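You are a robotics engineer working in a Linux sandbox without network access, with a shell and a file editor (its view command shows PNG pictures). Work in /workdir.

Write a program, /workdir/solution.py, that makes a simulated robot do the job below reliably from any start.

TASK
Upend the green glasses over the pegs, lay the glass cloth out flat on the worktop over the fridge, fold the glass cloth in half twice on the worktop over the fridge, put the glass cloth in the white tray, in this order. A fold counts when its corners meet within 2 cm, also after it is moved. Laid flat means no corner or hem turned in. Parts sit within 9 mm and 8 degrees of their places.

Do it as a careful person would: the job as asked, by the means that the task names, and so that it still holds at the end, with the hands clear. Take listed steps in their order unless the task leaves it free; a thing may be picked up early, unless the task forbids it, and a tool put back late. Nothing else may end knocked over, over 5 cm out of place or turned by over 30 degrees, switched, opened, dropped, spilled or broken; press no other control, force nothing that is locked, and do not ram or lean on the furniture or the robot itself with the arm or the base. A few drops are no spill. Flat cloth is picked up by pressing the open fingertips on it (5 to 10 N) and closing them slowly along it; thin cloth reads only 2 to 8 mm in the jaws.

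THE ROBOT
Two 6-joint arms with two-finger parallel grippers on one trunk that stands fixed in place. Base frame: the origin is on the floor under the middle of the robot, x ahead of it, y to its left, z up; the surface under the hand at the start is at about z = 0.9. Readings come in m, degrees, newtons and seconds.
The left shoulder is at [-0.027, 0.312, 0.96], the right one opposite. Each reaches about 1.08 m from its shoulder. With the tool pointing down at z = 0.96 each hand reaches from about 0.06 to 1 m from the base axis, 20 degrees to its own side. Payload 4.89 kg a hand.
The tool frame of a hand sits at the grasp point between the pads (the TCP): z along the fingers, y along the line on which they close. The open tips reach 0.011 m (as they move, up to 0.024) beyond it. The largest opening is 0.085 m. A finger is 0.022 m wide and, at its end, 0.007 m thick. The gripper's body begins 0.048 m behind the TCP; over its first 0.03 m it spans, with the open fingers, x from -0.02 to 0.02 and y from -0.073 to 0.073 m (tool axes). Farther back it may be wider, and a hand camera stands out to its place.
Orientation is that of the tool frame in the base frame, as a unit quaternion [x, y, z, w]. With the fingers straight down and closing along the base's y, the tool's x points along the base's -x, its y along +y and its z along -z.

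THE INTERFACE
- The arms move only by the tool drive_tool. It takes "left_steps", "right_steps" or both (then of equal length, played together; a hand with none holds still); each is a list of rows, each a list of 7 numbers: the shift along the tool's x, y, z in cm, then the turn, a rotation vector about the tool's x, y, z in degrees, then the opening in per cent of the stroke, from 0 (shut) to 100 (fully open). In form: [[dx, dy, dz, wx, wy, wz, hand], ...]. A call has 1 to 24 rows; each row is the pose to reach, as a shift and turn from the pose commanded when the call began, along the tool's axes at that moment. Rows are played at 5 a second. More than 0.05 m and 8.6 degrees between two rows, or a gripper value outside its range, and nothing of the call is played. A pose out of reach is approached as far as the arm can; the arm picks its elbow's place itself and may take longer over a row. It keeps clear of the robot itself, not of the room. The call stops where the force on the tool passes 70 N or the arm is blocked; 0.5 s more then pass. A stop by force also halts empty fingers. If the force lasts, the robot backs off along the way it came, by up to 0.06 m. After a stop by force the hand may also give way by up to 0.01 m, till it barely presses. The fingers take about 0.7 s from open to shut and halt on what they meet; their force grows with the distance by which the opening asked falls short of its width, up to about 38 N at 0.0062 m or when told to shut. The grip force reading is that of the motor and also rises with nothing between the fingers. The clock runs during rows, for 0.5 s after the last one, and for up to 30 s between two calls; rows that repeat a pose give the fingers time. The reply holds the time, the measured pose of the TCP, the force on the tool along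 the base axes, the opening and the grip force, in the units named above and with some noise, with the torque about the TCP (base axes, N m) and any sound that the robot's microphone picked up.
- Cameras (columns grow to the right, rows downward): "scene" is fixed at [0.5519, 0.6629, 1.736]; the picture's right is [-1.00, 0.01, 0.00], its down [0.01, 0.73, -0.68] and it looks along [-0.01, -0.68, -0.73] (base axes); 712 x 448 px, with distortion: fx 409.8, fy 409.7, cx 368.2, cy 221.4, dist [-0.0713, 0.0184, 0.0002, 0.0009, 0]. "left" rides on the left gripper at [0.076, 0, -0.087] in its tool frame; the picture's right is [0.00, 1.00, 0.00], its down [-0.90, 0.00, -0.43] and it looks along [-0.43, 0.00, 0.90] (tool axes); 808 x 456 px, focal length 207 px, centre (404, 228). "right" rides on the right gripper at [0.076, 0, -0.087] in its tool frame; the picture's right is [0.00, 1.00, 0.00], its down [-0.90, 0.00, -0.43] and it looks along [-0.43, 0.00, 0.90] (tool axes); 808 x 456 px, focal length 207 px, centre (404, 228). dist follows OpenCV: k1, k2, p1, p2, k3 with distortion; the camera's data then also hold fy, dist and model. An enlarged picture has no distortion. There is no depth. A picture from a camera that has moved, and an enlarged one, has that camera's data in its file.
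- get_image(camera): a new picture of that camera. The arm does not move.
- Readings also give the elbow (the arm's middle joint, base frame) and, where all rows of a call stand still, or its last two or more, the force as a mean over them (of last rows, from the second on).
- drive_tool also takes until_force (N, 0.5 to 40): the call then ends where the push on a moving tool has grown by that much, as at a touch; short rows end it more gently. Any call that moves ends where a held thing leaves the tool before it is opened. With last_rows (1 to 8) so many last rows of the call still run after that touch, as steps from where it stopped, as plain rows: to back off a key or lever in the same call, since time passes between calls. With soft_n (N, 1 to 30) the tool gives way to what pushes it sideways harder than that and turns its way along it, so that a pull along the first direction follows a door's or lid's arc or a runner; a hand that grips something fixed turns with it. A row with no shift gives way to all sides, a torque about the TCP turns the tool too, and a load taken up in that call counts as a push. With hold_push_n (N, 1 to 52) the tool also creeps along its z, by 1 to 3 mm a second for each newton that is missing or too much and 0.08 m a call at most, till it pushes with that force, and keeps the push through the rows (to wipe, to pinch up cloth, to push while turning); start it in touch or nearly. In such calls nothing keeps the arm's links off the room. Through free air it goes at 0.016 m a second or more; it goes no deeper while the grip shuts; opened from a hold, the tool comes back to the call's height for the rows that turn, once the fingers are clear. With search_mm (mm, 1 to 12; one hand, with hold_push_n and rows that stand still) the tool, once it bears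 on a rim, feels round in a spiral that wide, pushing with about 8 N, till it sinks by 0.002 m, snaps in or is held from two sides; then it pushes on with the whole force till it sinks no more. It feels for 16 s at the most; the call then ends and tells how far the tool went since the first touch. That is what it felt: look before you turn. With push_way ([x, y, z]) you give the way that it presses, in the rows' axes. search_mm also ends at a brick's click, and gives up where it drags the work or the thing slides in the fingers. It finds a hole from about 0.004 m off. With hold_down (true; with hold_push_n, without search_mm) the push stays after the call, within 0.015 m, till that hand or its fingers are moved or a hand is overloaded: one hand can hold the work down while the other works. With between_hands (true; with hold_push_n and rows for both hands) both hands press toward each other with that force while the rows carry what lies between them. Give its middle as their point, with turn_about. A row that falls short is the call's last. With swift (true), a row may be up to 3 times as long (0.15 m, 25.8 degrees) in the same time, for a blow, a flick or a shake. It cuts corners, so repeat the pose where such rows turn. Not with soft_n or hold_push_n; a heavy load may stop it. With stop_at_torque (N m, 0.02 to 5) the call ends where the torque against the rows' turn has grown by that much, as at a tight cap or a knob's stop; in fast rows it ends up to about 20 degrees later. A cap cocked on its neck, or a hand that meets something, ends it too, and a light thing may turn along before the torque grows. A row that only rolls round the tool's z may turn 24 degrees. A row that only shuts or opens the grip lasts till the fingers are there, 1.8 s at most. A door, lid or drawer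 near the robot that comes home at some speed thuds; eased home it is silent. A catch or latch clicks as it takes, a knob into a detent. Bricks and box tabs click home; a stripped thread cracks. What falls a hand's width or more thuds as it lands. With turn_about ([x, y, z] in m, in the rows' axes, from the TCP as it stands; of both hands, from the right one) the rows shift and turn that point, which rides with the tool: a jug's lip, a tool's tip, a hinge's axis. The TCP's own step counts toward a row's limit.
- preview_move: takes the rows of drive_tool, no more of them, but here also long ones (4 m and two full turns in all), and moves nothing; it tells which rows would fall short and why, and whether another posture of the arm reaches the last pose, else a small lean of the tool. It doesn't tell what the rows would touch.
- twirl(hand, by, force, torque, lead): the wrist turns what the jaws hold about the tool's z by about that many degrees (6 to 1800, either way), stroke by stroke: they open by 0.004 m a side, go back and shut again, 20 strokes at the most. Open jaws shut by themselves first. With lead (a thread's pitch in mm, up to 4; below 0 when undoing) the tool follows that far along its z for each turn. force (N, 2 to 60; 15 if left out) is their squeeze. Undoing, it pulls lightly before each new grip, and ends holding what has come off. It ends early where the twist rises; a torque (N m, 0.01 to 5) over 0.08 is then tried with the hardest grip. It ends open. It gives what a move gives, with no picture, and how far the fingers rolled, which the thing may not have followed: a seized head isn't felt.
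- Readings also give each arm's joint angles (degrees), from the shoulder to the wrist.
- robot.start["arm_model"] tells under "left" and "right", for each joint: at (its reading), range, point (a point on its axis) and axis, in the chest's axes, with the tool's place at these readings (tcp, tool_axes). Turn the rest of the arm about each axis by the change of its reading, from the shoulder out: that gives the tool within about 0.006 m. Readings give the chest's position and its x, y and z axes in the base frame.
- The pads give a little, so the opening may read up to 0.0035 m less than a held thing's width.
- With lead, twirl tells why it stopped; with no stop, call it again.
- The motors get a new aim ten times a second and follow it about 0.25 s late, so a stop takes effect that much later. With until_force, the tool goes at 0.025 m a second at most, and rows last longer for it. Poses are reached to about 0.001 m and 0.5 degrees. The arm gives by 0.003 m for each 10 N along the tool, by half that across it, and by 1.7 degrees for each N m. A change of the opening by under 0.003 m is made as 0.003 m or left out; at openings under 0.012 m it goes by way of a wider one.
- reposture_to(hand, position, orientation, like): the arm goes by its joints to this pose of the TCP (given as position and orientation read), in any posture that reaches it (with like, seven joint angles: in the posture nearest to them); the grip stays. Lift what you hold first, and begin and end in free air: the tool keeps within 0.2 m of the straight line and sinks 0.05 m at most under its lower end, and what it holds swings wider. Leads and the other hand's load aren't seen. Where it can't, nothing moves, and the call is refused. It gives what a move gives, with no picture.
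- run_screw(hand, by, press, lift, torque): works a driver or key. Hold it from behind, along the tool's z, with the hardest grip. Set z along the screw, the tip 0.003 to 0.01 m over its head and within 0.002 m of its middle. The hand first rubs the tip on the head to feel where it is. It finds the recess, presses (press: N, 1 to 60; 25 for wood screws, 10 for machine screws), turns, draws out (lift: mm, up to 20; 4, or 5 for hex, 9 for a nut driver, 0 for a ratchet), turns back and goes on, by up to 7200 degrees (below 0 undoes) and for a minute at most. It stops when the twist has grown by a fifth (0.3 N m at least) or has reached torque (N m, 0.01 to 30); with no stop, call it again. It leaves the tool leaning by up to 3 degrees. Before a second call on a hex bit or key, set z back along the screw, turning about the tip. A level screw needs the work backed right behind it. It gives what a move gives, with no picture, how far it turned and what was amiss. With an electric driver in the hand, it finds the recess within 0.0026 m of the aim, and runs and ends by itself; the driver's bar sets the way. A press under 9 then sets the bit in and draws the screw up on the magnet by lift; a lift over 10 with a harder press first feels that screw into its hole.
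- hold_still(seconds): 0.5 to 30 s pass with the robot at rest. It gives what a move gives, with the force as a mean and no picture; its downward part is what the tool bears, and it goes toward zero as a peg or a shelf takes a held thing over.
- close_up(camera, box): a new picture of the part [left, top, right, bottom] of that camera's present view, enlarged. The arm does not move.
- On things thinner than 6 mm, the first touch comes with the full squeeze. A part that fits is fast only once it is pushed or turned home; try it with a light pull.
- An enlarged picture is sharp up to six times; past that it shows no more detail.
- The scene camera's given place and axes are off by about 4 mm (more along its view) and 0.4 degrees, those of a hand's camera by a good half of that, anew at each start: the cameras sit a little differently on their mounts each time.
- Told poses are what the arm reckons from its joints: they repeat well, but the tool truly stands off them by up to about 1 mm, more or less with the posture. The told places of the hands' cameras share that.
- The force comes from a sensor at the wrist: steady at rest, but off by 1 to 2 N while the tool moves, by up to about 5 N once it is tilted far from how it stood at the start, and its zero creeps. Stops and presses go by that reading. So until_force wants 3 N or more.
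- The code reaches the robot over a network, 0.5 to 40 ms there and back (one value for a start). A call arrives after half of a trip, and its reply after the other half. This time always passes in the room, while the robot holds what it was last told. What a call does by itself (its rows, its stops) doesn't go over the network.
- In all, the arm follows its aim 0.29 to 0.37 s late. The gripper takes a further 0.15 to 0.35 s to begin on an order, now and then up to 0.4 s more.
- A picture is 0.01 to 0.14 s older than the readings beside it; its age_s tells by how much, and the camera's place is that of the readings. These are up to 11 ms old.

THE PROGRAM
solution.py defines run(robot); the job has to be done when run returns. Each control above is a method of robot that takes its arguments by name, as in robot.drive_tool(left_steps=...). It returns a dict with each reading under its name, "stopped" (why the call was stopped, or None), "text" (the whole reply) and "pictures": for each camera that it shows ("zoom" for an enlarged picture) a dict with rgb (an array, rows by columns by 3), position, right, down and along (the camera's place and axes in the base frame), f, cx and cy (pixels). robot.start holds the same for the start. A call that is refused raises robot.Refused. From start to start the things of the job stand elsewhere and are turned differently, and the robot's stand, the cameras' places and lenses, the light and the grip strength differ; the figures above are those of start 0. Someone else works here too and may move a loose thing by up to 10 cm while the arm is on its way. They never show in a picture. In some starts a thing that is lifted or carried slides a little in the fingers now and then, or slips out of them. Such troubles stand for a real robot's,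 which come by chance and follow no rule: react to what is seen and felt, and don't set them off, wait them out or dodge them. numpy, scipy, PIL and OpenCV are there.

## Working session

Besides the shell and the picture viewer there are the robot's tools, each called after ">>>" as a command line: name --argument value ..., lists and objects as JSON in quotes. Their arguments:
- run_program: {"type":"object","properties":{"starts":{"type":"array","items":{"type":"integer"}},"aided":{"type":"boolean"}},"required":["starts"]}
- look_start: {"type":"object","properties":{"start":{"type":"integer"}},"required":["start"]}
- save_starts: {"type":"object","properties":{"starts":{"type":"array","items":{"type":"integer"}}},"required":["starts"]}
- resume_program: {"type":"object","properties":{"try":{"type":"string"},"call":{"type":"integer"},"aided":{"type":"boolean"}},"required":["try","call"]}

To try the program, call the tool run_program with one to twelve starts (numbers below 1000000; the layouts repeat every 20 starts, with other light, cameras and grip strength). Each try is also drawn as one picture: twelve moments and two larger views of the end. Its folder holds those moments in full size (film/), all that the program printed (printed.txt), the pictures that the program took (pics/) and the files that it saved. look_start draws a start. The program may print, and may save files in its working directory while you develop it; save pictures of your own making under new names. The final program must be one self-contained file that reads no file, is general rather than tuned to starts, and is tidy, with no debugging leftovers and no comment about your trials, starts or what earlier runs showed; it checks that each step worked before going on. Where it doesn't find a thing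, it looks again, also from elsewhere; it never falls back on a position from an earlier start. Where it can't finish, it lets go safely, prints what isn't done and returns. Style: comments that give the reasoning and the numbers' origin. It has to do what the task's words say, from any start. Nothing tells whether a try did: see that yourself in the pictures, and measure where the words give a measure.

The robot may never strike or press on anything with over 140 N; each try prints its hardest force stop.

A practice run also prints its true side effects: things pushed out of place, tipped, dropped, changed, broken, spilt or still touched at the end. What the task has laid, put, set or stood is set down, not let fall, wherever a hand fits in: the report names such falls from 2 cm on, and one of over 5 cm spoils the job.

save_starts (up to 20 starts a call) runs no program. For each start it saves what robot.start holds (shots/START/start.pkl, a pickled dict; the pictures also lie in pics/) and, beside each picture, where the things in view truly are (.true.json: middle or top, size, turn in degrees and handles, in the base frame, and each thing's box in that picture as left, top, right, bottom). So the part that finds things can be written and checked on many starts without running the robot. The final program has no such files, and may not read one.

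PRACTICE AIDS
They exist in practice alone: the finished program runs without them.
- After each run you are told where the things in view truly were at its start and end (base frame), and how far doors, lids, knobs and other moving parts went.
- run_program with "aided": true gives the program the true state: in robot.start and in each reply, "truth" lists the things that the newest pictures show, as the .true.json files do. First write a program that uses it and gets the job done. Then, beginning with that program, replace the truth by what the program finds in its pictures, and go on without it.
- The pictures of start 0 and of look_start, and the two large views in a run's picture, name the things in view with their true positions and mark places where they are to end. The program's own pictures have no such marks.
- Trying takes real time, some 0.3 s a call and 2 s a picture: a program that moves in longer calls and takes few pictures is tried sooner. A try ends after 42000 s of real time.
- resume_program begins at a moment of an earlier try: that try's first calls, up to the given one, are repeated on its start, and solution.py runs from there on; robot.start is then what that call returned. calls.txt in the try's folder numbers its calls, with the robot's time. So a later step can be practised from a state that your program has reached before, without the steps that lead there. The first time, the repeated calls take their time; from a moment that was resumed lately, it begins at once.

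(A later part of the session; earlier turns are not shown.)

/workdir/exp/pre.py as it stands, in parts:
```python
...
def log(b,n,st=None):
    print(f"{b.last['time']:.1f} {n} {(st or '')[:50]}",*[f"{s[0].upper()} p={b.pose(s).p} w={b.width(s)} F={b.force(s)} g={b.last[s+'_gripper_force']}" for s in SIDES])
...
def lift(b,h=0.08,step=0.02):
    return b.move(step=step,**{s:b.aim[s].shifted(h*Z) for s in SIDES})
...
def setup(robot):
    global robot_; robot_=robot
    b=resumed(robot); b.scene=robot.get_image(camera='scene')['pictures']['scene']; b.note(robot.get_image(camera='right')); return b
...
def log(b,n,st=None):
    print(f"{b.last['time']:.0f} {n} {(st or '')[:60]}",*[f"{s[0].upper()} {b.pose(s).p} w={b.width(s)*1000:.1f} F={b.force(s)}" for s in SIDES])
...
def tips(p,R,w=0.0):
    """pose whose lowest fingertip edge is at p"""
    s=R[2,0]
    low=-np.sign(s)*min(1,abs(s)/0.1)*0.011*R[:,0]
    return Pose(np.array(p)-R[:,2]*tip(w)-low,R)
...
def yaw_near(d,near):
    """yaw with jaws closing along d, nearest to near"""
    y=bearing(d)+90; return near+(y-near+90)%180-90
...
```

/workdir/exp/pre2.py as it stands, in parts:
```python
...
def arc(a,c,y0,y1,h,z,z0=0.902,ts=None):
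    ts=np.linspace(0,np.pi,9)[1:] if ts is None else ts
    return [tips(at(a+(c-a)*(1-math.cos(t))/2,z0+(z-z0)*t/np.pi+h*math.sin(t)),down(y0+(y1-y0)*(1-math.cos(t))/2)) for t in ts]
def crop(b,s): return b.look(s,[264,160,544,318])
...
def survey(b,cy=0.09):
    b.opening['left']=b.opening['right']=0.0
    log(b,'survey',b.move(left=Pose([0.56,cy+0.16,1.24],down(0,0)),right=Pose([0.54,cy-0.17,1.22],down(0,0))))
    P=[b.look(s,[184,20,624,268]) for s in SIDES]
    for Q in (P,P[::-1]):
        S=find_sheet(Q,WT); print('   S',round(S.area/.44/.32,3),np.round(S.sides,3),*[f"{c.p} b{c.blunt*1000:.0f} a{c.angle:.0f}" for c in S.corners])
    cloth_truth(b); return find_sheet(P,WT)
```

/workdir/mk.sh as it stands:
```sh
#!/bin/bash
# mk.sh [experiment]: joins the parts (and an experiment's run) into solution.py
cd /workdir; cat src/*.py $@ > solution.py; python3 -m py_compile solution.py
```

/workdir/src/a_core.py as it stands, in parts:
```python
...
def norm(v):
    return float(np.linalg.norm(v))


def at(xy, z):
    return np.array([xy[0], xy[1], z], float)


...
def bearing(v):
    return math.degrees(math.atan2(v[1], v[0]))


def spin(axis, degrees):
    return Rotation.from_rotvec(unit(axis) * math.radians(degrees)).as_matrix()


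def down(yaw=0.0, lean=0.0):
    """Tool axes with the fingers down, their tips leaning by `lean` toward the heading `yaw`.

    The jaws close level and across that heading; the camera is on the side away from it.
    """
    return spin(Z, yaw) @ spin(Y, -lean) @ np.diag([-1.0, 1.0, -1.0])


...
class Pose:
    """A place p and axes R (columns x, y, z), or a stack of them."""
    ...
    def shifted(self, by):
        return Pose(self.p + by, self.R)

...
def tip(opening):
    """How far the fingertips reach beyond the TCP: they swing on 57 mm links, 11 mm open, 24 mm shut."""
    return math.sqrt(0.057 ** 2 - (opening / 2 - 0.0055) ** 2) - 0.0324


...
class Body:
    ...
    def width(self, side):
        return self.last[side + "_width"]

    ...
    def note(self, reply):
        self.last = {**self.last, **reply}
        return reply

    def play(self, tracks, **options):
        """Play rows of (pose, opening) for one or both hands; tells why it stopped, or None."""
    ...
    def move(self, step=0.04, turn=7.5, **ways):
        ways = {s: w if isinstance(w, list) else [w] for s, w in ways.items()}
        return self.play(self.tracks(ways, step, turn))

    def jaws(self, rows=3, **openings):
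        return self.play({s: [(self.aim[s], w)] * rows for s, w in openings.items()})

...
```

```bash
cd /workdir && cat exp/e11.py exp/e9.py exp/e8.py exp/e5.py exp/e4.py; cat runs/021_start0/printed.txt; ls runs/021_start0 runs/021_start0/pics; cat shots/0/pics/000_scene.true.json | head -c 3000
```

```text
def T(b):
    b.note(robot_.get_image(camera='scene')); return cloth_truth(b)
def jawpose(p,d,R,v,z): return tips(at(p-d*v/2,z),R,v)
def pinch5(b,G,push=8):
    """G: side -> (hold xy, inward, R, w)"""
    for s,g in G.items(): b.opening[s]=g[3]
    b.move(**{s:[jawpose(p,d,R,w,1.0),jawpose(p,d,R,w,.93),jawpose(p,d,R,w,.906)] for s,(p,d,R,w) in G.items()})
    log(b,'pinch',b.play({s:[(jawpose(p,d,R,v,.906),v) for v in [w]*3+list(np.linspace(w,.012,9)[1:])+[0,0]] for s,(p,d,R,w) in G.items()},hold_push_n=push))
def unpinch(b,G,z,push=7):
    log(b,'unpinch',b.play({s:[(jawpose(p,d,R,v,z),v) for v in [0]*4+list(np.linspace(.012,w+.002,9))] for s,(p,d,R,w) in G.items()},hold_push_n=push))
def fold(b,S,idx,near,own,L,hem,cy,holds,ws,z):
    G={}
    for s,i in idx.items():
        c=S.corners[i]; G[s]=(c.p+holds[s]*c.inward,c.inward,down(yaw_near(c.inward,near[s])),ws[s])
    b.move(**{k:Pose(at(g[0],1.12),g[2]) for k,g in G.items()})
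    pinch5(b,G); T(b)
    for k in SIDES: crop(b,k)
    pl,pr=G['left'][0],G['right'][0]; mid=(pl+pr)/2; half=norm(pl-pr)/2; a0=bearing(pl-pr)
    H=L-np.mean(list(holds.values()))*.707
    def put(p,a,h=None):
        h=h or half
        return {s:tips(p+k*h*heading(a),spin(Z,a-a0)@G[s][2]) for s,k in (('left',1),('right',-1))}
    def go(L_,step=0.03):
        return b.move(step=step,**{s:[w[s] for w in L_] for s in SIDES})
    log(b,'up',go([put(at(mid,.95),a0),put(at((.53,cy+.03),TABLE+H*.7),a0),put(at((.5,cy),TABLE+H+.03),(a0+90)/2),put(at((hem-.02,cy),TABLE+H+.03),90)]))
    T(b)
    turn=0.58*L
    log(b,'lower',go([put(at((hem,cy),TABLE+H),90),put(at((hem+turn,cy),TABLE+H-turn+.02),90)],0.025)); T(b)
    go([put(at((hem+.09,cy),TABLE+.09),90)],0.025)
    for k in SIDES: b.look(k)
    C=T(b); e=unit((C[own['left']]-C[own['right']])[:2]) if own['right'] is not None else Y[:2]; a=bearing(e); E={}
    for s in SIDES:
        d=(spin(Z,a-a0)@at(G[s][1],0))[:2]
        c=C[own[s]][:2] if own[s] is not None else find_sheet([b.look(s)],Map((.31,hem+.04),(cy-.2,cy))).corners[1].tip
        E[s]=(c+holds[s]*d,d,spin(Z,a-a0)@G[s][2],ws[s]); print(s,'aim',c)
    log(b,'down',b.move(step=0.015,**{s:[jawpose(p,d,R,0,.93).shifted(.012*X),jawpose(p,d,R,0,z)] for s,(p,d,R,w) in E.items()})); T(b)
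    for k in SIDES: crop(b,k)
    unpinch(b,E,z); T(b)
    lift(b,0.04,0.04)
    for k in SIDES: crop(b,k)
    lift(b,0.1,0.04)
def run(robot):
    b=setup(robot)
    S=survey(b)
    b.move(right=Pose([0.44,0,1.15],down()))
    b.move(left=Pose([0.68,0.2,1.15],down()))
    fold(b,S,dict(left=3,right=0),dict(left=-45,right=45),dict(left=2,right=1),.44,.39,.05,dict(left=.06,right=.06),dict(left=.044,right=.044),.909)
    S=survey(b,0.05)
def iron(b,G,D=0.075,push=5,z=0.908):
    """G: side -> (corner xy, inward, R)"""
    def pose(s,v):
        p,d,R=G[s]; return tips(at(p+d*(D-0.0035-v/2),z),R,v)
    for s in G: b.opening[s]=0.014
    b.move(step=0.02,**{s:[pose(s,.014).shifted(0.035*Z),pose(s,.014)] for s in G})
    ws=[.014]*3+list(np.arange(.019,.08,.005))
    log(b,'iron',b.play({s:[(pose(s,v),v) for v in ws] for s in G},hold_push_n=push))
    b.move(**{s:b.aim[s].shifted(0.06*Z) for s in G})
def fold(b,S,moves,near,hold=0.034,w=0.044,r=0.034,z=0.912,single=False):
    G,P,I={}, {}, {}
    for side,(i,j) in moves.items():
        c0,c1=S.corners[i],S.corners[j]; y0=yaw_near(c0.inward,near[side])
        y1=y0+(bearing(-c1.inward)-bearing(c0.inward)+180)%360-180
        G[side]=(c0.p+hold*c0.inward,c0.inward,down(y0)); P[side]=[G[side][0],c1.p+r*c1.inward,y0,y1,0.4*norm(c1.p-c0.p)-0.02,z]
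        I[side]=(c1.p,c1.inward,down(y1))
    b.move(**{k:Pose(at(p,1.1),R) for k,(p,d,R) in G.items()})
    pinch3(b,G,w=w); cloth_truth(b)
    log(b,'fold',b.move(step=0.02,**{k:arc(*P[k]) for k in moves}))
    crop(b,'right'); crop(b,'left'); cloth_truth(b)
    b.jaws(left=0.02,right=0.02); lift(b,0.04,0.04)
    crop(b,'right'); crop(b,'left'); cloth_truth(b)
    if single:
        b.move(right=b.aim['right'].shifted([0,-.08,.05])); iron(b,{'left':I['left']}); crop(b,'left')
        b.move(left=b.aim['left'].shifted([0,.08,.05])); iron(b,{'right':I['right']}); crop(b,'right')
    else:
        iron(b,I); crop(b,'right'); crop(b,'left')
    cloth_truth(b); lift(b,0.1,0.04)
def run(robot):
    b=setup(robot)
    S=survey(b)
    b.move(right=Pose([0.44,-0.1,1.15],down()))
    b.move(left=Pose([0.68,0.1,1.15],down()))
    fold(b,S,dict(left=(3,2),right=(0,1)),dict(left=0,right=0))
    b.move(right=Pose([0.44,-0.2,1.2],down()))
    S=survey(b,0.05)
    fold(b,S,dict(left=(3,0),right=(2,1)),dict(left=-90,right=90),hold=0.038,r=0.038,w=0.048,z=0.915,single=True)
    S=survey(b,0.05)
def lay_path(end,d,L,z=0.912,floor=TABLE):
    d=at(d,0)
    return [at(end,floor+L+0.025)-d*(L+0.05),at(end,floor+L-0.005)-d*(L+0.02),at(end,floor+0.04)-d*0.05,at(end,z)]
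def rollaxes(az,lean,cam=-1):
    z=heading(az)*math.sin(math.radians(lean))-Z*math.cos(math.radians(lean))
    y=unit(np.cross(z,cam*X)); return np.array([np.cross(y,z),y,z]).T
def midfold(b,S,sides,yaws,w,L,end,d,z,push=9,inset=0.022):
    c=[k.p for k in S.corners]; m={s:(c[i]+c[(i+1)%4])/2 for s,i in sides.items()}
    e=unit(m['left']-m['right']); P=dict(left=m['left']-inset*e,right=m['right']+inset*e); a=np.array([-e[1],e[0]])
    R={s:down(yaw_near(a,yaws[s])) for s in SIDES}
    b.opening['left']=b.opening['right']=w
    log(b,'hover',b.move(**{s:[Pose(at(P[s],1.1),R[s]),Pose(at(P[s],.96),R[s])] for s in SIDES}))
    for s in SIDES:
        Ls=red_lines(b.look(s),P[s],a,.1); print(s,Ls*1000); P[s]=P[s]+a*Ls[np.argmin(abs(Ls))]
    pinch2(b,{s:(P[s],R[s]) for s in SIDES},w=w,push=push); cloth_truth(b)
    for s in SIDES: b.look(s,[224,120,584,323])
    half=norm(P['left']-P['right'])/2; mid=(P['left']+P['right'])/2
    log(b,'up',along(b,[at(mid,TABLE+L+0.06)],half,R['left'],R['right'],step=0.03,d=at(e,0))); cloth_truth(b)
    R={s:down(yaws[s]) for s in SIDES}; e=np.round(at(e,0))
    log(b,'lay',along(b,[p+tip(0)*Z for p in lay_path(end,d,L,z)],half,R['left'],R['right'],d=e)); cloth_truth(b)
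    b.jaws(left=0.025,right=0.025)
    b.move(step=0.01,**{k:b.aim[k].shifted(0.04*d) for k in SIDES}); lift(b,0.15,0.04)
def carry(b,S,tray,w=0.05):
    c=[k.p for k in S.corners]; e=unit(c[3]-c[2]); a=np.array([-e[1],e[0]])   # a: inward (-x)
    P=dict(left=c[3]-0.025*e+0.008*a,right=c[2]+0.025*e+0.008*a)
    R=dict(left=down(yaw_near(a,-90)),right=down(yaw_near(a,90)))
    b.opening['left']=b.opening['right']=w
    log(b,'hover',b.move(**{s:Pose(at(P[s],1.1),R[s]) for s in SIDES}))
    pinch2(b,{s:(P[s],R[s]) for s in SIDES},w=w,push=9); cloth_truth(b)
    for s in SIDES: b.look(s,[224,120,584,323])
    half=norm(P['left']-P['right'])/2; mid=(P['left']+P['right'])/2
    log(b,'up',along(b,[at(mid,1.13)],half,R['left'],R['right'],step=0.03,d=at(e,0))); cloth_truth(b)
    tx,ty=tray
    ways={s:[] for s in SIDES}
    def add(p,ang,Rl,Rr):
        ways['left'].append(tips(p+half*heading(ang),Rl)); ways['right'].append(tips(p-half*heading(ang),Rr))
    for t in (.33,.67,1):
        add(at(mid+t*(np.array([tx,-.15])-mid),1.11),90+90*t,Pose(0*Z,down(-90)).toward(Pose(0*Z,rollaxes(-80,30)),t).R,Pose(0*Z,down(90)).toward(Pose(0*Z,rollaxes(-130,30,1)),t).R)
    add(at((tx,ty-.082),1.11),180,rollaxes(-80,55),rollaxes(-125,55,1))
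    log(b,'over',b.move(step=0.03,**ways)); cloth_truth(b); b.look('scene')
    ways={s:[] for s in SIDES}
    add(at((tx,ty-.082),1.05),180,rollaxes(-80,55),rollaxes(-125,55,1))
    add(at((tx,ty+.012),.95),180,rollaxes(-85,35),rollaxes(-130,42,1))
    add(at((tx,ty+.057),.922),180,rollaxes(-85,28),rollaxes(-130,35,1))
    log(b,'lay',b.move(step=0.02,**ways)); cloth_truth(b); b.look('scene')
    b.jaws(left=0.028,right=0.028)
    log(b,'off',b.move(step=0.02,**{s:b.aim[s].back(0.1) for s in SIDES}))
    log(b,'off',b.move(left=[b.aim['left'].shifted([0,.2,.1]),Pose([.45,.1,1.2],down())]))
    b.move(right=[Pose([.55,-.3,1.2],down(90)),Pose([.5,-.4,1.2],down())]); b.look('right',[204,20,604,245]); cloth_truth(b)
def run(robot):
    b=setup(robot)
    S=survey(b)
    b.move(right=Pose([0.42,-0.05,1.15],down()))
    b.move(left=Pose([0.70,0.1,1.15],down()))
    midfold(b,S,dict(left=2,right=0),dict(left=0,right=0),0.05,0.195,(0.53,-0.02),-Y,0.912)
    b.move(right=Pose([0.42,-0.1,1.2],down()))
    S=survey(b)
    midfold(b,S,dict(left=3,right=1),dict(left=-90,right=90),0.056,0.132,(0.58,0.06),X,0.916,inset=.025)
    S=survey(b)
    carry(b,S,(.454,-.483))
WT=Map((0.305,0.82),(-0.26,0.40))
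def arc(a,c,y0,y1,h,z,z0=0.902,ts=None):
    ts=np.linspace(0,np.pi,9)[1:] if ts is None else ts
    return [tips(at(a+(c-a)*(1-math.cos(t))/2,z0+(z-z0)*t/np.pi+h*math.sin(t)),down(y0+(y1-y0)*(1-math.cos(t))/2)) for t in ts]
def crop(b,s): return b.look(s,[264,160,544,318])
def pinch3(b,G,w=0.044,push=7,z=TABLE):
    """G: side -> (hold point xy, inward, R); the inner finger stays on the hold point"""
    def pose(s,v):
        p,d,R=G[s]; return tips(at(p-d*v/2,z+0.004),R,v)
    for s in G: b.opening[s]=w
    st=b.move(**{s:[pose(s,w).shifted(0.08*Z),pose(s,w).shifted(0.02*Z),pose(s,w)] for s in G})
    if st: log(b,'above',st)
    ws=[w]*3+list(np.arange(w-0.004,0.0119,-0.004))+[0,0]
    log(b,'pinch',b.play({s:[(pose(s,v),v) for v in ws] for s in G},hold_push_n=push))
def survey(b,cy=0.09):
    b.opening['left']=b.opening['right']=0.0
    log(b,'survey',b.move(left=Pose([0.56,cy+0.16,1.24],down(0,0)),right=Pose([0.54,cy-0.17,1.22],down(0,0))))
    P=[b.look(s,[184,20,624,268]) for s in SIDES]
    for Q in (P,P[::-1]):
        S=find_sheet(Q,WT); print('   S',round(S.area/.44/.32,3),np.round(S.sides,3),*[f"{c.p} b{c.blunt*1000:.0f} a{c.angle:.0f}" for c in S.corners])
    cloth_truth(b); return find_sheet(P,WT)
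def fold(b,S,moves,near,hold=0.034,w=0.044,r=0.034,z=0.912,sweep=0.04,own=None):
    G,P={}, {}
    for side,(i,j) in moves.items():
        c0,c1=S.corners[i],S.corners[j]; y0=yaw_near(c0.inward,near[side])
        y1=y0+(bearing(-c1.inward)-bearing(c0.inward)+180)%360-180
        G[side]=(c0.p+hold*c0.inward,c0.inward,down(y0)); P[side]=[G[side][0],c1.p+r*c1.inward,y0,y1,0.4*norm(c1.p-c0.p)-0.02,z]
    b.move(**{k:Pose(at(p,1.1),R) for k,(p,d,R) in G.items()})
    pinch3(b,G,w=w); cloth_truth(b)
    log(b,'fold a',b.move(step=0.02,**{k:arc(*P[k],ts=np.pi*np.arange(1,7)/8) for k in moves}))
    for k in SIDES: b.look(k)
    C=cloth_truth(b)
    for k,(i,j) in moves.items():
        if own and own.get(k) is not None: P[k][1]=C[own[k]][:2]+r*S.corners[j].inward
    log(b,'fold b',b.move(step=0.015,**{k:arc(*P[k],ts=np.pi*np.array([7,8])/8) for k in moves}))
    crop(b,'right'); crop(b,'left'); cloth_truth(b)
    b.jaws(left=0.02,right=0.02)
    out={k:-at(S.corners[j].inward,0) for k,(i,j) in moves.items()}
    log(b,'sweep',b.move(step=0.01,**{k:b.aim[k].shifted(out[k]*sweep-0.003*Z) for k in moves}))
    log(b,'press',b.play({k:[(b.aim[k].shifted(-0.003*Z),0.02)]*4 for k in moves},hold_push_n=4))
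    crop(b,'right'); crop(b,'left'); cloth_truth(b)
    lift(b,0.15,0.04)
def run(robot):
    b=setup(robot)
    S=survey(b)
    b.move(right=Pose([0.44,-0.1,1.15],down()))
    b.move(left=Pose([0.68,0.1,1.15],down()))
    fold(b,S,dict(left=(2,3),right=(1,0)),dict(left=0,right=0),own=dict(left=3,right=0))
    b.move(right=Pose([0.44,-0.05,1.15],down()))
    S=survey(b)
    fold(b,S,dict(left=(0,3),right=(1,2)),dict(left=0,right=0),own=dict(left=3),hold=0.038,r=0.038,w=0.048,z=0.915)
    S=survey(b)
def arc(a,c,y0,y1,h=0.115,z=0.912,z0=0.902):
    return [tips(at(a+(c-a)*(1-math.cos(t))/2,z0+(z-z0)*t/np.pi+h*math.sin(t)),down(y0+(y1-y0)*(1-math.cos(t))/2)) for t in np.linspace(0,np.pi,9)[1:]]
def crop(b,s): b.look(s,[264,160,544,318])
def inward(Q,i):
    return unit(unit(at(Q[(i+1)%4]-Q[i],0))+unit(at(Q[i-1]-Q[i],0)))
def fold(b,Q,moves,near,s=0.014,w=0.044,r=0.034,z=0.912,sweep=0.045):
    """Q: outline corners; moves: side->(from,to)"""
    G,ways,out={}, {}, {}
    for side,(i,j) in moves.items():
        d0,d1=inward(Q,i),inward(Q,j); y0=yaw_near(d0,near[side])
        y1=y0+(bearing(-d1)-bearing(d0)+180)%360-180
        p0,p1=Q[i]+s*d0,Q[j]+r*d1
        G[side]=(p0,down(y0)); ways[side]=arc(p0,p1,y0,y1,h=0.4*norm(p1-p0),z=z); out[side]=-d1
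        print(side,p0,p1,y0,y1)
    b.move(**{k:Pose(at(p,1.1),R) for k,(p,R) in G.items()})
    pinch2(b,G,w=w); cloth_truth(b)
    log(b,'fold',b.move(step=0.02,**ways))
    crop(b,'right'); crop(b,'left'); cloth_truth(b)
    b.jaws(left=0.025,right=0.025); crop(b,'right'); crop(b,'left'); cloth_truth(b)
    log(b,'sweep',b.move(step=0.01,**{k:b.aim[k].shifted(out[k]*sweep-0.003*Z) for k in moves})); lift(b,0.12,0.04)
def survey(b,c=(0.53,0.09)):
    b.opening['left']=b.opening['right']=0.085
    b.move(left=Pose([0.5,0.42,1.2],down(0,0)))
    b.move(right=Pose([c[0]+0.14,c[1]-0.02,1.2],down(0,-15)))
    b.look('right',[172,0,636,262]); return cloth_truth(b)
def run(robot):
    b=setup(robot); C=cloth_truth(b)
    # C: 0 near-left, 1 near-right, 2 far-right, 3 far-left
    b.move(right=Pose([0.44,-0.1,1.15],down()))
    b.move(left=Pose([0.68,0.1,1.15],down()))
    fold(b,C,dict(left=(2,3),right=(1,0)),dict(left=0,right=0))
    C=survey(b,(0.57,0.15))
363 survey  L [0.561 0.25  1.239] w=0.0 F=[ 0.2  1.  -1.1] R [ 0.54  -0.081  1.219] w=0.0 F=[ 0.2  0.5 -0.2]
   S 0.955 [0.431 0.312 0.438 0.311] [0.415 0.321] b2 a87 [ 0.411 -0.109] b3 a98 [ 0.722 -0.128] b0 a86 [0.726 0.309] b9 a89
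   S 0.947 [0.433 0.308 0.432 0.314] [0.413 0.322] b3 a82 [ 0.415 -0.111] b2 a99 [ 0.723 -0.127] b-1 a90 [0.726 0.305] b7 a89
   T 0.91 0.99 [0.415, 0.318, 0.901] [0.42, -0.112, 0.901] [0.725, -0.12, 0.907] [0.723, 0.305, 0.901]
375 pinch  L [0.688 0.267 0.925] w=3.1 F=[1.2 3.3 8.4] R [0.456 0.278 0.926] w=0.0 F=[-1.4  1.4  8.2]
   T 0.921 0.95 [0.45, 0.284, 0.9] [0.419, -0.109, 0.901] [0.725, -0.12, 0.908] [0.696, 0.274, 0.9]
382 up  L [0.369 0.165 1.349] w=3.1 F=[ 1.2  1.3 -0.9] R [ 0.369 -0.065  1.348] w=0.0 F=[0.  0.1 0.4]
   T 1.341 0.17 [0.368, 0.179, 1.085] [0.459, 0.132, 0.901] [0.339, 0.167, 0.956] [0.367, 0.174, 1.313]
386 lower  L [0.645 0.164 1.083] w=3.1 F=[ 0.8  1.1 -0.1] R [ 0.646 -0.066  1.083] w=0.0 F=[0.  0.2 0.2]
   T 1.076 0.34 [0.522, 0.174, 0.912] [0.459, 0.133, 0.901] [0.384, 0.176, 0.908] [0.643, 0.173, 1.048]
   T 1.002 0.3 [0.512, 0.172, 0.916] [0.459, 0.133, 0.901] [0.384, 0.176, 0.908] [0.479, 0.172, 0.974]
left aim [0.384 0.176]
right aim [0.459 0.133]
392 down the left hand fell short L [0.454 0.195 0.967] w=3.1 F=[-23.8  42.1  -4.5] R [0.473 0.095 0.976] w=0.0 F=[ 22.9 -40.9   3.9]
   T 0.963 0.29 [0.509, 0.173, 0.916] [0.459, 0.133, 0.901] [0.384, 0.175, 0.908] [0.448, 0.195, 0.932]
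Traceback (most recent call last):
  File "solution.py", line 654, in run
    fold(b,S,dict(left=3,right=0),dict(left=-45,right=45),dict(left=2,right=1),.44,.39,.05,dict(left=.06,right=.06),dict(left=.044,right=.044),.909)
    ~~~~^^^^^^^^^^^^^^^^^^^^^^^^^^^^^^^^^^^^^^^^^^^^^^^^^^^^^^^^^^^^^^^^^^^^^^^^^^^^^^^^^^^^^^^^^^^^^^^^^^^^^^^^^^^^^^^^^^^^^^^^^^^^^^^^^^^^^^^^^^^^
  File "solution.py", line 645, in fold
    unpinch(b,E,z); T(b)
    ~~~~~~~^^^^^^^
  File "solution.py", line 617, in unpinch
    log(b,'unpinch',b.play({s:[(jawpose(p,d,R,v,z),v) for v in [0]*4+list(np.linspace(.012,w+.002,9))] for s,(p,d,R,w) in G.items()},hold_push_n=push))
                    ~~~~~~^^^^^^^^^^^^^^^^^^^^^^^^^^^^^^^^^^^^^^^^^^^^^^^^^^^^^^^^^^^^^^^^^^^^^^^^^^^^^^^^^^^^^^^^^^^^^^^^^^^^^^^^^^^^^^^^^^^^^^^^^^^^
  File "solution.py", line 262, in play
    reply = self.note(self.robot.drive_tool(**rows, **options))
                      ~~~~~~~~~~~~~~~~~~~~~^^^^^^^^^^^^^^^^^^^
Refused: row 1 steps farther than a row can; nothing moved
runs/021_start0:
calls.txt
film
film.png
pics
printed.txt
solution.py

runs/021_start0/pics:
235_zoom.json
235_zoom.png
236_scene.json
236_scene.png
237_right.json
237_right.png
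239_zoom.json
239_zoom.png
240_zoom.json
240_zoom.png
246_scene.json
246_scene.png
247_zoom.json
247_zoom.png
248_zoom.json
248_zoom.png
251_scene.json
251_scene.png
253_scene.json
253_scene.png
255_left.json
255_left.png
256_right.json
256_right.png
257_scene.json
257_scene.png
259_scene.json
259_scene.png
260_zoom.json
260_zoom.png
261_zoom.json
261_zoom.png
{"time_s": 0.0, "things": [{"name": "peg board", "centre": [0.861, -0.254, 0.947], "size": [0.36, 0.08, 0.095], "yaw": -72.0, "tilt": 0, "foot_top_z": [0.9, 0.995], "box": [246, 137, 291, 234]}, {"name": "green juice glass", "centre": [0.638, -0.128, 0.97], "size": [0.048, 0.048, 0.14], "yaw": -93.0, "tilt": 0, "foot_top_z": [0.9, 1.04], "box": [326, 175, 346, 224]}, {"name": "green juice glass", "centre": [0.671, -0.285, 0.97], "size": [0.048, 0.048, 0.14], "yaw": -112.0, "tilt": 0, "foot_top_z": [0.9, 1.04], "box": [317, 139, 336, 186]}, {"name": "green juice glass", "centre": [0.689, -0.37, 0.97], "size": [0.048, 0.048, 0.14], "yaw": -83.0, "tilt": 0, "foot_top_z": [0.9, 1.04], "box": [313, 123, 330, 167]}, {"name": "green juice glass", "centre": [0.68, -0.442, 0.97], "size": [0.048, 0.048, 0.14], "yaw": -90.0, "tilt": 0, "foot_top_z": [0.9, 1.04], "box": [318, 110, 336, 152]}, {"name": "green juice glass", "centre": [0.675, -0.522, 0.97], "size": [0.048, 0.048, 0.14], "yaw": -99.0, "tilt": 0, "foot_top_z": [0.9, 1.04], "box": [321, 97, 339, 139]}, {"name": "glass cloth", "centre": [0.473, -0.271, 0.916], "corners": [[0.594, -0.361, 0.903], [0.588, -0.199, 0.901], [0.357, -0.215, 0.901], [0.364, -0.347, 0.901]], "top_z": 0.948, "own_corners": [[0.364, -0.347, 0.901], [0.594, -0.361, 0.903], [0.588, -0.199, 0.901], [0.357, -0.215, 0.901]], "lies_open": 0.28, "box": [355, 157, 434, 203]}, {"name": "worktop over the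 fridge", "top": [0.57, 0.06, 0.9], "size": [0.6, 0.5], "yaw": -90.0}, {"name": "cloth tray", "top": [0.454, -0.483, 0.904], "size": [0.259, 0.194], "yaw": -1.0}, {"name": "white tray", "centre": [0.454, -0.483, 0.915], "size": [0.265, 0.2, 0.03], "yaw": -1.0, "tilt": 0, "foot_top_z": [0.9, 0.93], "box": [357, 118, 438, 160]}]}
```

View /workdir/start0/pics/000_scene.png

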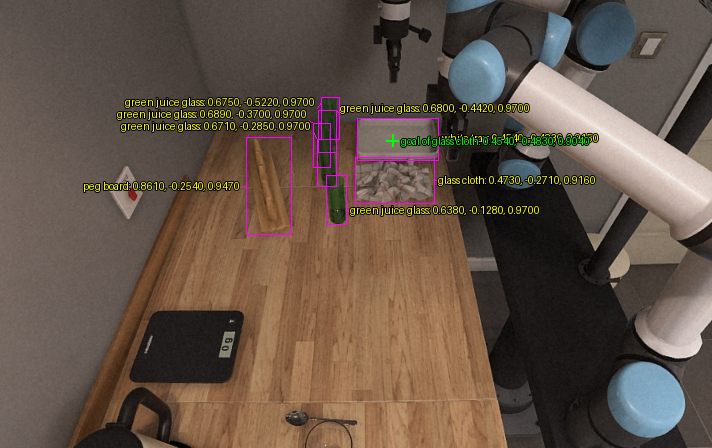

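```bash
cd /workdir && cat runs/019_start0/printed.txt | cut -c1-220; ls runs/019_start0/pics/*.png | xargs -n1 basename | tr '\n' ' '; cat mont.py
```

```text
363 survey  L [0.561 0.25  1.239] w=0.0 F=[ 0.2  1.  -1.1] R [ 0.54  -0.081  1.219] w=0.0 F=[ 0.2  0.5 -0.2]
   S 0.956 [0.431 0.313 0.437 0.311] [0.415 0.321] b2 a87 [ 0.411 -0.109] b4 a98 [ 0.723 -0.128] b0 a86 [0.726 0.309] b8 a90
   S 0.947 [0.433 0.308 0.432 0.313] [0.414 0.322] b3 a82 [ 0.415 -0.111] b2 a99 [ 0.723 -0.127] b-1 a90 [0.727 0.305] b8 a89
   T 0.91 0.99 [0.415, 0.318, 0.901] [0.42, -0.112, 0.901] [0.725, -0.12, 0.907] [0.723, 0.305, 0.901]
376 pinch  L [0.705 0.285 0.925] w=2.3 F=[0.6 2.1 6.5] R [0.439 0.296 0.926] w=2.0 F=[-0.5  1.1  6.5]
   T 0.914 0.98 [0.439, 0.298, 0.901] [0.42, -0.108, 0.901] [0.725, -0.12, 0.907] [0.704, 0.286, 0.902]
384 fold  L [ 0.699 -0.103  0.934] w=2.3 F=[ 0.5  0.5 -1.2] R [ 0.437 -0.087  0.934] w=2.0 F=[0.1 0.3 0.5]
   T 0.923 0.49 [0.438, -0.089, 0.909] [0.422, -0.108, 0.901] [0.725, -0.12, 0.908] [0.695, -0.105, 0.911]
   T 0.922 0.5 [0.416, -0.118, 0.905] [0.419, -0.107, 0.901] [0.726, -0.12, 0.905] [0.7, -0.113, 0.922]
392 iron  L [ 0.7   -0.104  0.914] w=80.0 F=[-0.1  2.6  4. ] R [ 0.435 -0.088  0.915] w=80.0 F=[0.7 0.7 3.3]
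   T 0.917 0.52 [0.418, -0.142, 0.908] [0.421, -0.121, 0.901] [0.736, -0.134, 0.901] [0.724, -0.142, 0.917]
400 survey  L [0.561 0.21  1.238] w=0.0 F=[-0.3  0.9 -0.2] R [ 0.541 -0.118  1.219] w=0.0 F=[-0.3 -0.1  0.2]
   S 0.495 [0.225 0.319 0.219 0.331] [0.427 0.078] b-1 a92 [ 0.412 -0.147] b2 a84 [ 0.731 -0.15 ] b-2 a83 [0.758 0.067] b3 a80
   S 0.5 [0.222 0.315 0.22  0.328] [0.431 0.073] b-3 a100 [ 0.416 -0.149] b4 a84 [ 0.731 -0.149] b-3 a86 [0.759 0.07 ] b2 a82
   T 0.917 0.52 [0.418, -0.142, 0.908] [0.421, -0.121, 0.901] [0.736, -0.134, 0.901] [0.724, -0.142, 0.917]
409 pinch  L [0.729 0.044 0.926] w=2.7 F=[2.  2.1 5.3] R [ 0.707 -0.122  0.927] w=2.0 F=[ 1.1 -1.5  5.4]
   T 0.923 0.49 [0.423, -0.143, 0.908] [0.426, -0.123, 0.901] [0.735, -0.13, 0.901] [0.706, -0.12, 0.923]
415 fold  L [0.453 0.051 0.938] w=3.1 F=[0.8 0.4 1.2] R [ 0.438 -0.119  0.938] w=2.0 F=[0.  0.5 1.5]
   T 0.934 0.27 [0.425, -0.145, 0.908] [0.427, -0.124, 0.901] [0.622, -0.029, 0.901] [0.438, -0.118, 0.934]
   T 0.95 0.3 [0.425, -0.145, 0.908] [0.427, -0.124, 0.901] [0.623, -0.031, 0.902] [0.409, -0.131, 0.901]
425 iron  L [0.449 0.056 0.917] w=79.2 F=[ 0.7 -0.2  3. ] R [ 0.438 -0.199  1.028] w=19.9 F=[0.  0.5 0.3]
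434 iron  L [0.448 0.136 1.026] w=78.8 F=[ 0.3  1.1 -1.3] R [ 0.434 -0.123  0.917] w=79.2 F=[0.7 1.3 2. ]
   T 0.939 0.29 [0.41, -0.143, 0.908] [0.412, -0.122, 0.901] [0.592, -0.004, 0.901] [0.39, -0.127, 0.901]
442 survey  L [0.562 0.21  1.238] w=0.0 F=[ 0.   1.4 -0.6] R [ 0.541 -0.118  1.218] w=0.0 F=[-0.4  0.5  0. ]
   S 0.278 [0.235 0.162 0.222 0.16 ] [0.379 0.083] b15 a88 [ 0.39  -0.152] b12 a85 [ 0.552 -0.136] b1 a99 [0.538 0.085] b4 a100
   S 0.278 [0.235 0.158 0.221 0.158] [0.384 0.084] b9 a85 [ 0.395 -0.151] b14 a88 [ 0.551 -0.131] b-0 a110 [0.542 0.09 ] b6 a98
   T 0.939 0.29 [0.41, -0.143, 0.908] [0.412, -0.122, 0.901] [0.592, -0.004, 0.901] [0.39, -0.127, 0.901]
235_zoom.png 236_scene.png 237_right.png 239_zoom.png 240_zoom.png 249_zoom.png 250_zoom.png 253_zoom.png 254_zoom.png 258_zoom.png 259_zoom.png 263_zoom.png 264_zoom.png 271_zoom.png 272_zoom.png 275_zoom.png 276_zoom.png 282_zoom.png 287_zoom.png 290_zoom.png 291_zoom.png import sys,cv2,numpy as np
# mont.py out cols scale files...
out,cols,scale=sys.argv[1],int(sys.argv[2]),float(sys.argv[3])
ims=[]
for f in sys.argv[4:]:
    im=cv2.imread(f)
    im=cv2.resize(im,None,fx=scale,fy=scale,interpolation=cv2.INTER_AREA if scale<1 else cv2.INTER_CUBIC)
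    cv2.putText(im,f.split('/')[-1][:-4],(4,14),0,0.45,(0,255,255),1); ims.append(im)
h=max(i.shape[0] for i in ims); w=max(i.shape[1] for i in ims)
ims=[cv2.copyMakeBorder(i,0,h-i.shape[0],0,w-i.shape[1],0) for i in ims]
while len(ims)%cols: ims.append(ims[0]*0)
cv2.imwrite(out,np.vstack([np.hstack(ims[i:i+cols]) for i in range(0,len(ims),cols)]))
```

```bash
cd /workdir/runs/019_start0/pics && python3 /workdir/mont.py /workdir/v/m.png 2 0.85 239_zoom.png 263_zoom.png 249_zoom.png 250_zoom.png 253_zoom.png 254_zoom.png 258_zoom.png 259_zoom.png
```

```text
(no output)
```

View /workdir/v/m.png

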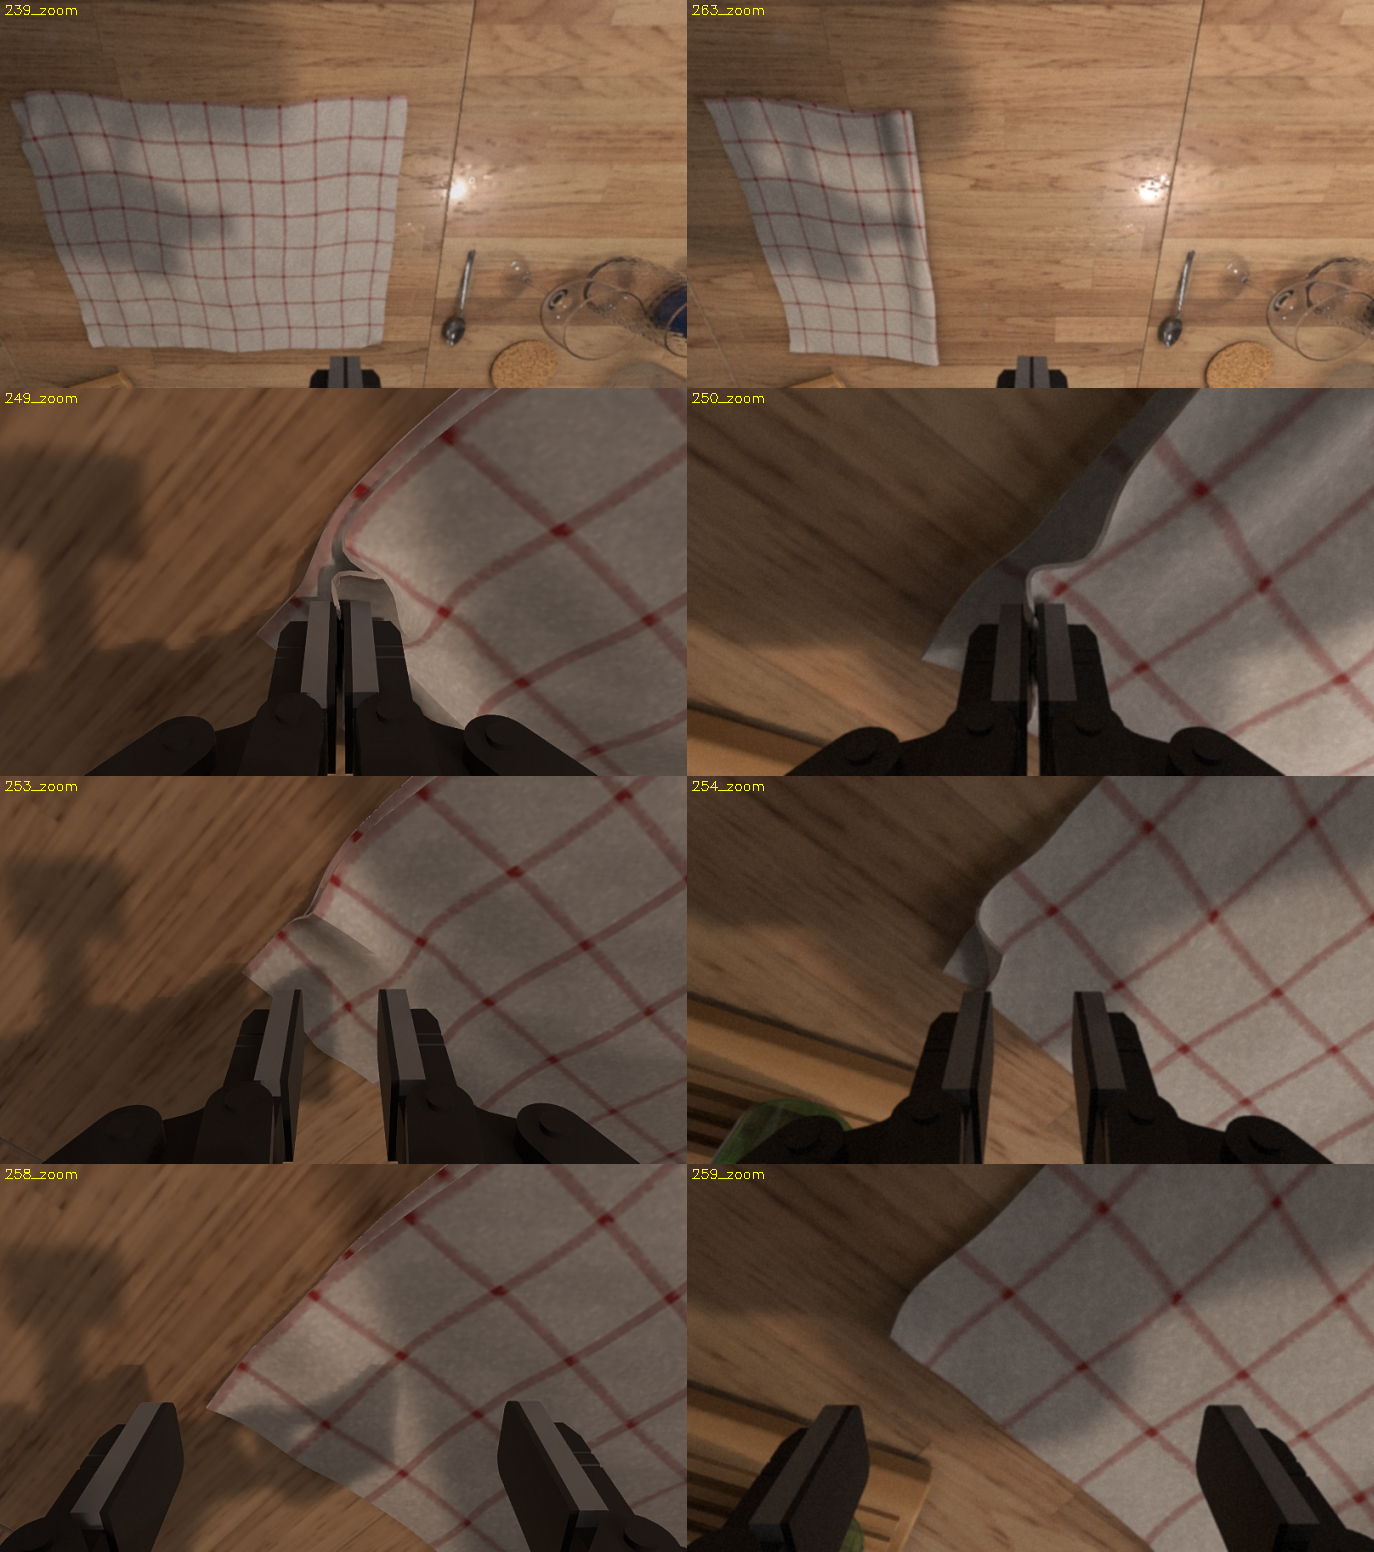

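```bash
cd /workdir && cat > exp/pre3.py <<'EOF'
def T(b,n=''):
    b.note(robot_.get_image(camera='scene'))
    X_=b.last.get('truth',[]); X_=X_['things'] if isinstance(X_,dict) else X_
    for t in X_:
        if t['name']=='glass cloth':
            C=np.array(t['own_corners']); print('   T',n,t['top_z'],t['lies_open'],*[f"({c[0]*1000:.0f},{c[1]*1000:.0f},{c[2]*1000-900:.0f})" for c in C]); return C
def pinned(p,d,R,w,z):
    """pose with the inner finger's inner tip edge at p"""
    s=np.sign(R[:2,1]@d[:2]); return Pose(at(p,z)-R@[0,s*w/2,tip(w)],R)
def biased(R,d,a): return spin(np.cross(Z,at(d,0)),a)@R
def iron(b,G,D=0.07,push=6,z=0.908,bias=2.0,wmax=0.076):
    """G: side -> (corner xy, inward, R)"""
    def pose(s,v):
        p,d,R=G[s]; return pinned(p+d*D,d,biased(R,d,bias),v,z)
    for s in G: b.opening[s]=0.0
    b.move(step=0.03,**{s:[pose(s,0).shifted(0.04*Z),pose(s,0)] for s in G})
    ws=[0]*4+list(np.arange(.012,wmax+1e-4,.008))+[wmax]
    log(b,'iron',b.play({s:[(pose(s,u),v) for u,v in zip(ws[:1]+ws,ws+ws[-1:])] for s in G},hold_push_n=push))
    print('   tq',*[b.last[s+'_ft_torque'] for s in G])
    b.move(**{s:b.aim[s].shifted(0.06*Z) for s in G})
def drag(b,G,push=3,z=0.908):
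    """G: side -> (from xy, to xy, R)"""
    for s in G: b.opening[s]=0.0
    b.move(step=0.03,**{s:[tips(at(p,z+.04),R),tips(at(p,z),R)] for s,(p,q,R) in G.items()})
    log(b,'drag',b.play({s:[(tips(at(p+(q-p)*t,z),R),0) for t in [0]*5+list(np.linspace(0,1,6)[1:])+[1]] for s,(p,q,R) in G.items()},hold_push_n=push))
    b.move(**{s:b.aim[s].shifted(0.05*Z) for s in G})
def pinch6(b,G,push=8,z=.906,fixed=1.0):
    """G: side -> (hold xy, inward, R, w); fixed=1: the inner finger stays, 0: symmetric"""
    def pose(s,v):
        p,d,R,w=G[s]; return pinned(p-d*(1-fixed)*(w-v)/2,d,R,v,z)
    for s,g in G.items(): b.opening[s]=g[3]
    b.move(**{s:[pose(s,g[3]).shifted(0.08*Z),pose(s,g[3]).shifted(.02*Z),pose(s,g[3])] for s,g in G.items()})
    def rows(s):
        w=G[s][3]; ws=[w]*4+list(np.linspace(w,.012,9)[1:])+[0,0]
        return [(pose(s,u),v) for u,v in zip(ws[:1]+ws,ws+ws[-1:])]
    log(b,'pinch',b.play({s:rows(s) for s in G},hold_push_n=push))
    return all(b.width(s)>0.0008 for s in G)
EOF
cat > exp/e12.py <<'EOF'
def fold(b,S,moves,near,hold=0.034,w=0.044,r=0.040,z=0.914,fixed=1.0,single=False,zi=.908):
    G,P,I={}, {}, {}
    for side,(i,j) in moves.items():
        c0,c1=S.corners[i],S.corners[j]; y0=yaw_near(c0.inward,near[side])
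        y1=y0+(bearing(-c1.inward)-bearing(c0.inward)+180)%360-180
        G[side]=(c0.p+hold*c0.inward,c0.inward,down(y0),w); P[side]=[G[side][0]-c0.inward*(1-fixed)*w/2,c1.p+r*c1.inward,y0,y1,0.4*norm(c1.p-c0.p)-0.02,z]
        I[side]=(c1.p,c1.inward,down(y1)); print(side,'aim',c1.p)
    b.move(**{k:Pose(at(g[0],1.1),g[2]) for k,g in G.items()})
    ok=pinch6(b,G,fixed=fixed); T(b,'pinched')
    if not ok: return False
    log(b,'fold',b.move(step=0.02,**{k:arc(*P[k]) for k in moves})); T(b,'deposit')
    b.jaws(left=0.016,right=0.016)
    b.move(step=.01,**{k:b.aim[k].shifted(-at(I[k][1],0)*.02+.004*Z) for k in moves}); lift(b,0.04,0.04)
    crop(b,'right'); crop(b,'left'); T(b,'released')
    if single:
        b.move(right=b.aim['right'].shifted([0,-.08,.05])); iron(b,{'left':I['left']},z=zi); crop(b,'left')
        b.move(left=b.aim['left'].shifted([0,.05,.05])); iron(b,{'right':I['right']},z=zi); crop(b,'right')
    else:
        iron(b,I,z=zi); crop(b,'right'); crop(b,'left')
    T(b,'ironed'); lift(b,0.1,0.04); return I
def run(robot):
    b=setup(robot)
    S=survey(b)
    b.move(right=Pose([0.44,-0.05,1.15],down()))
    b.move(left=Pose([0.68,0.15,1.15],down()))
    for idx in (dict(left=3,right=0),dict(left=2,right=1)):
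        iron(b,{s:(S.corners[i].p,S.corners[i].inward,down(yaw_near(S.corners[i].inward,0))) for s,i in idx.items()},z=.905,wmax=.07); T(b,'corners ironed'); lift(b,.08,.04)
    b.move(right=Pose([0.44,-0.15,1.2],down()))
    S=survey(b)
    b.move(right=Pose([0.44,-0.1,1.15],down()))
    b.move(left=Pose([0.68,0.1,1.15],down()))
    I=fold(b,S,dict(left=(2,3),right=(1,0)),dict(left=0,right=0))
    if not I: return
    C=T(b)
    drag(b,{s:(p+.03*d,p+.018*d,R) for s,(p,d,R) in I.items()},push=2); T(b,'dragged out 12')
    drag(b,{s:(p+.018*d,p+.03*d,R) for s,(p,d,R) in I.items()},push=5); T(b,'dragged in 12')
    lift(b,.1,.04)
    b.move(right=Pose([0.44,-0.1,1.2],down()))
    S=survey(b,0.15)
    fold(b,S,dict(left=(0,3),right=(1,2)),dict(left=-90,right=90),hold=0.042,r=0.046,w=0.052,z=0.918,fixed=0,single=True,zi=.914)
    S=survey(b,0.15)
EOF
./mk.sh exp/pre.py exp/pre2.py exp/pre3.py exp/e12.py
```

```text
(no output)
```

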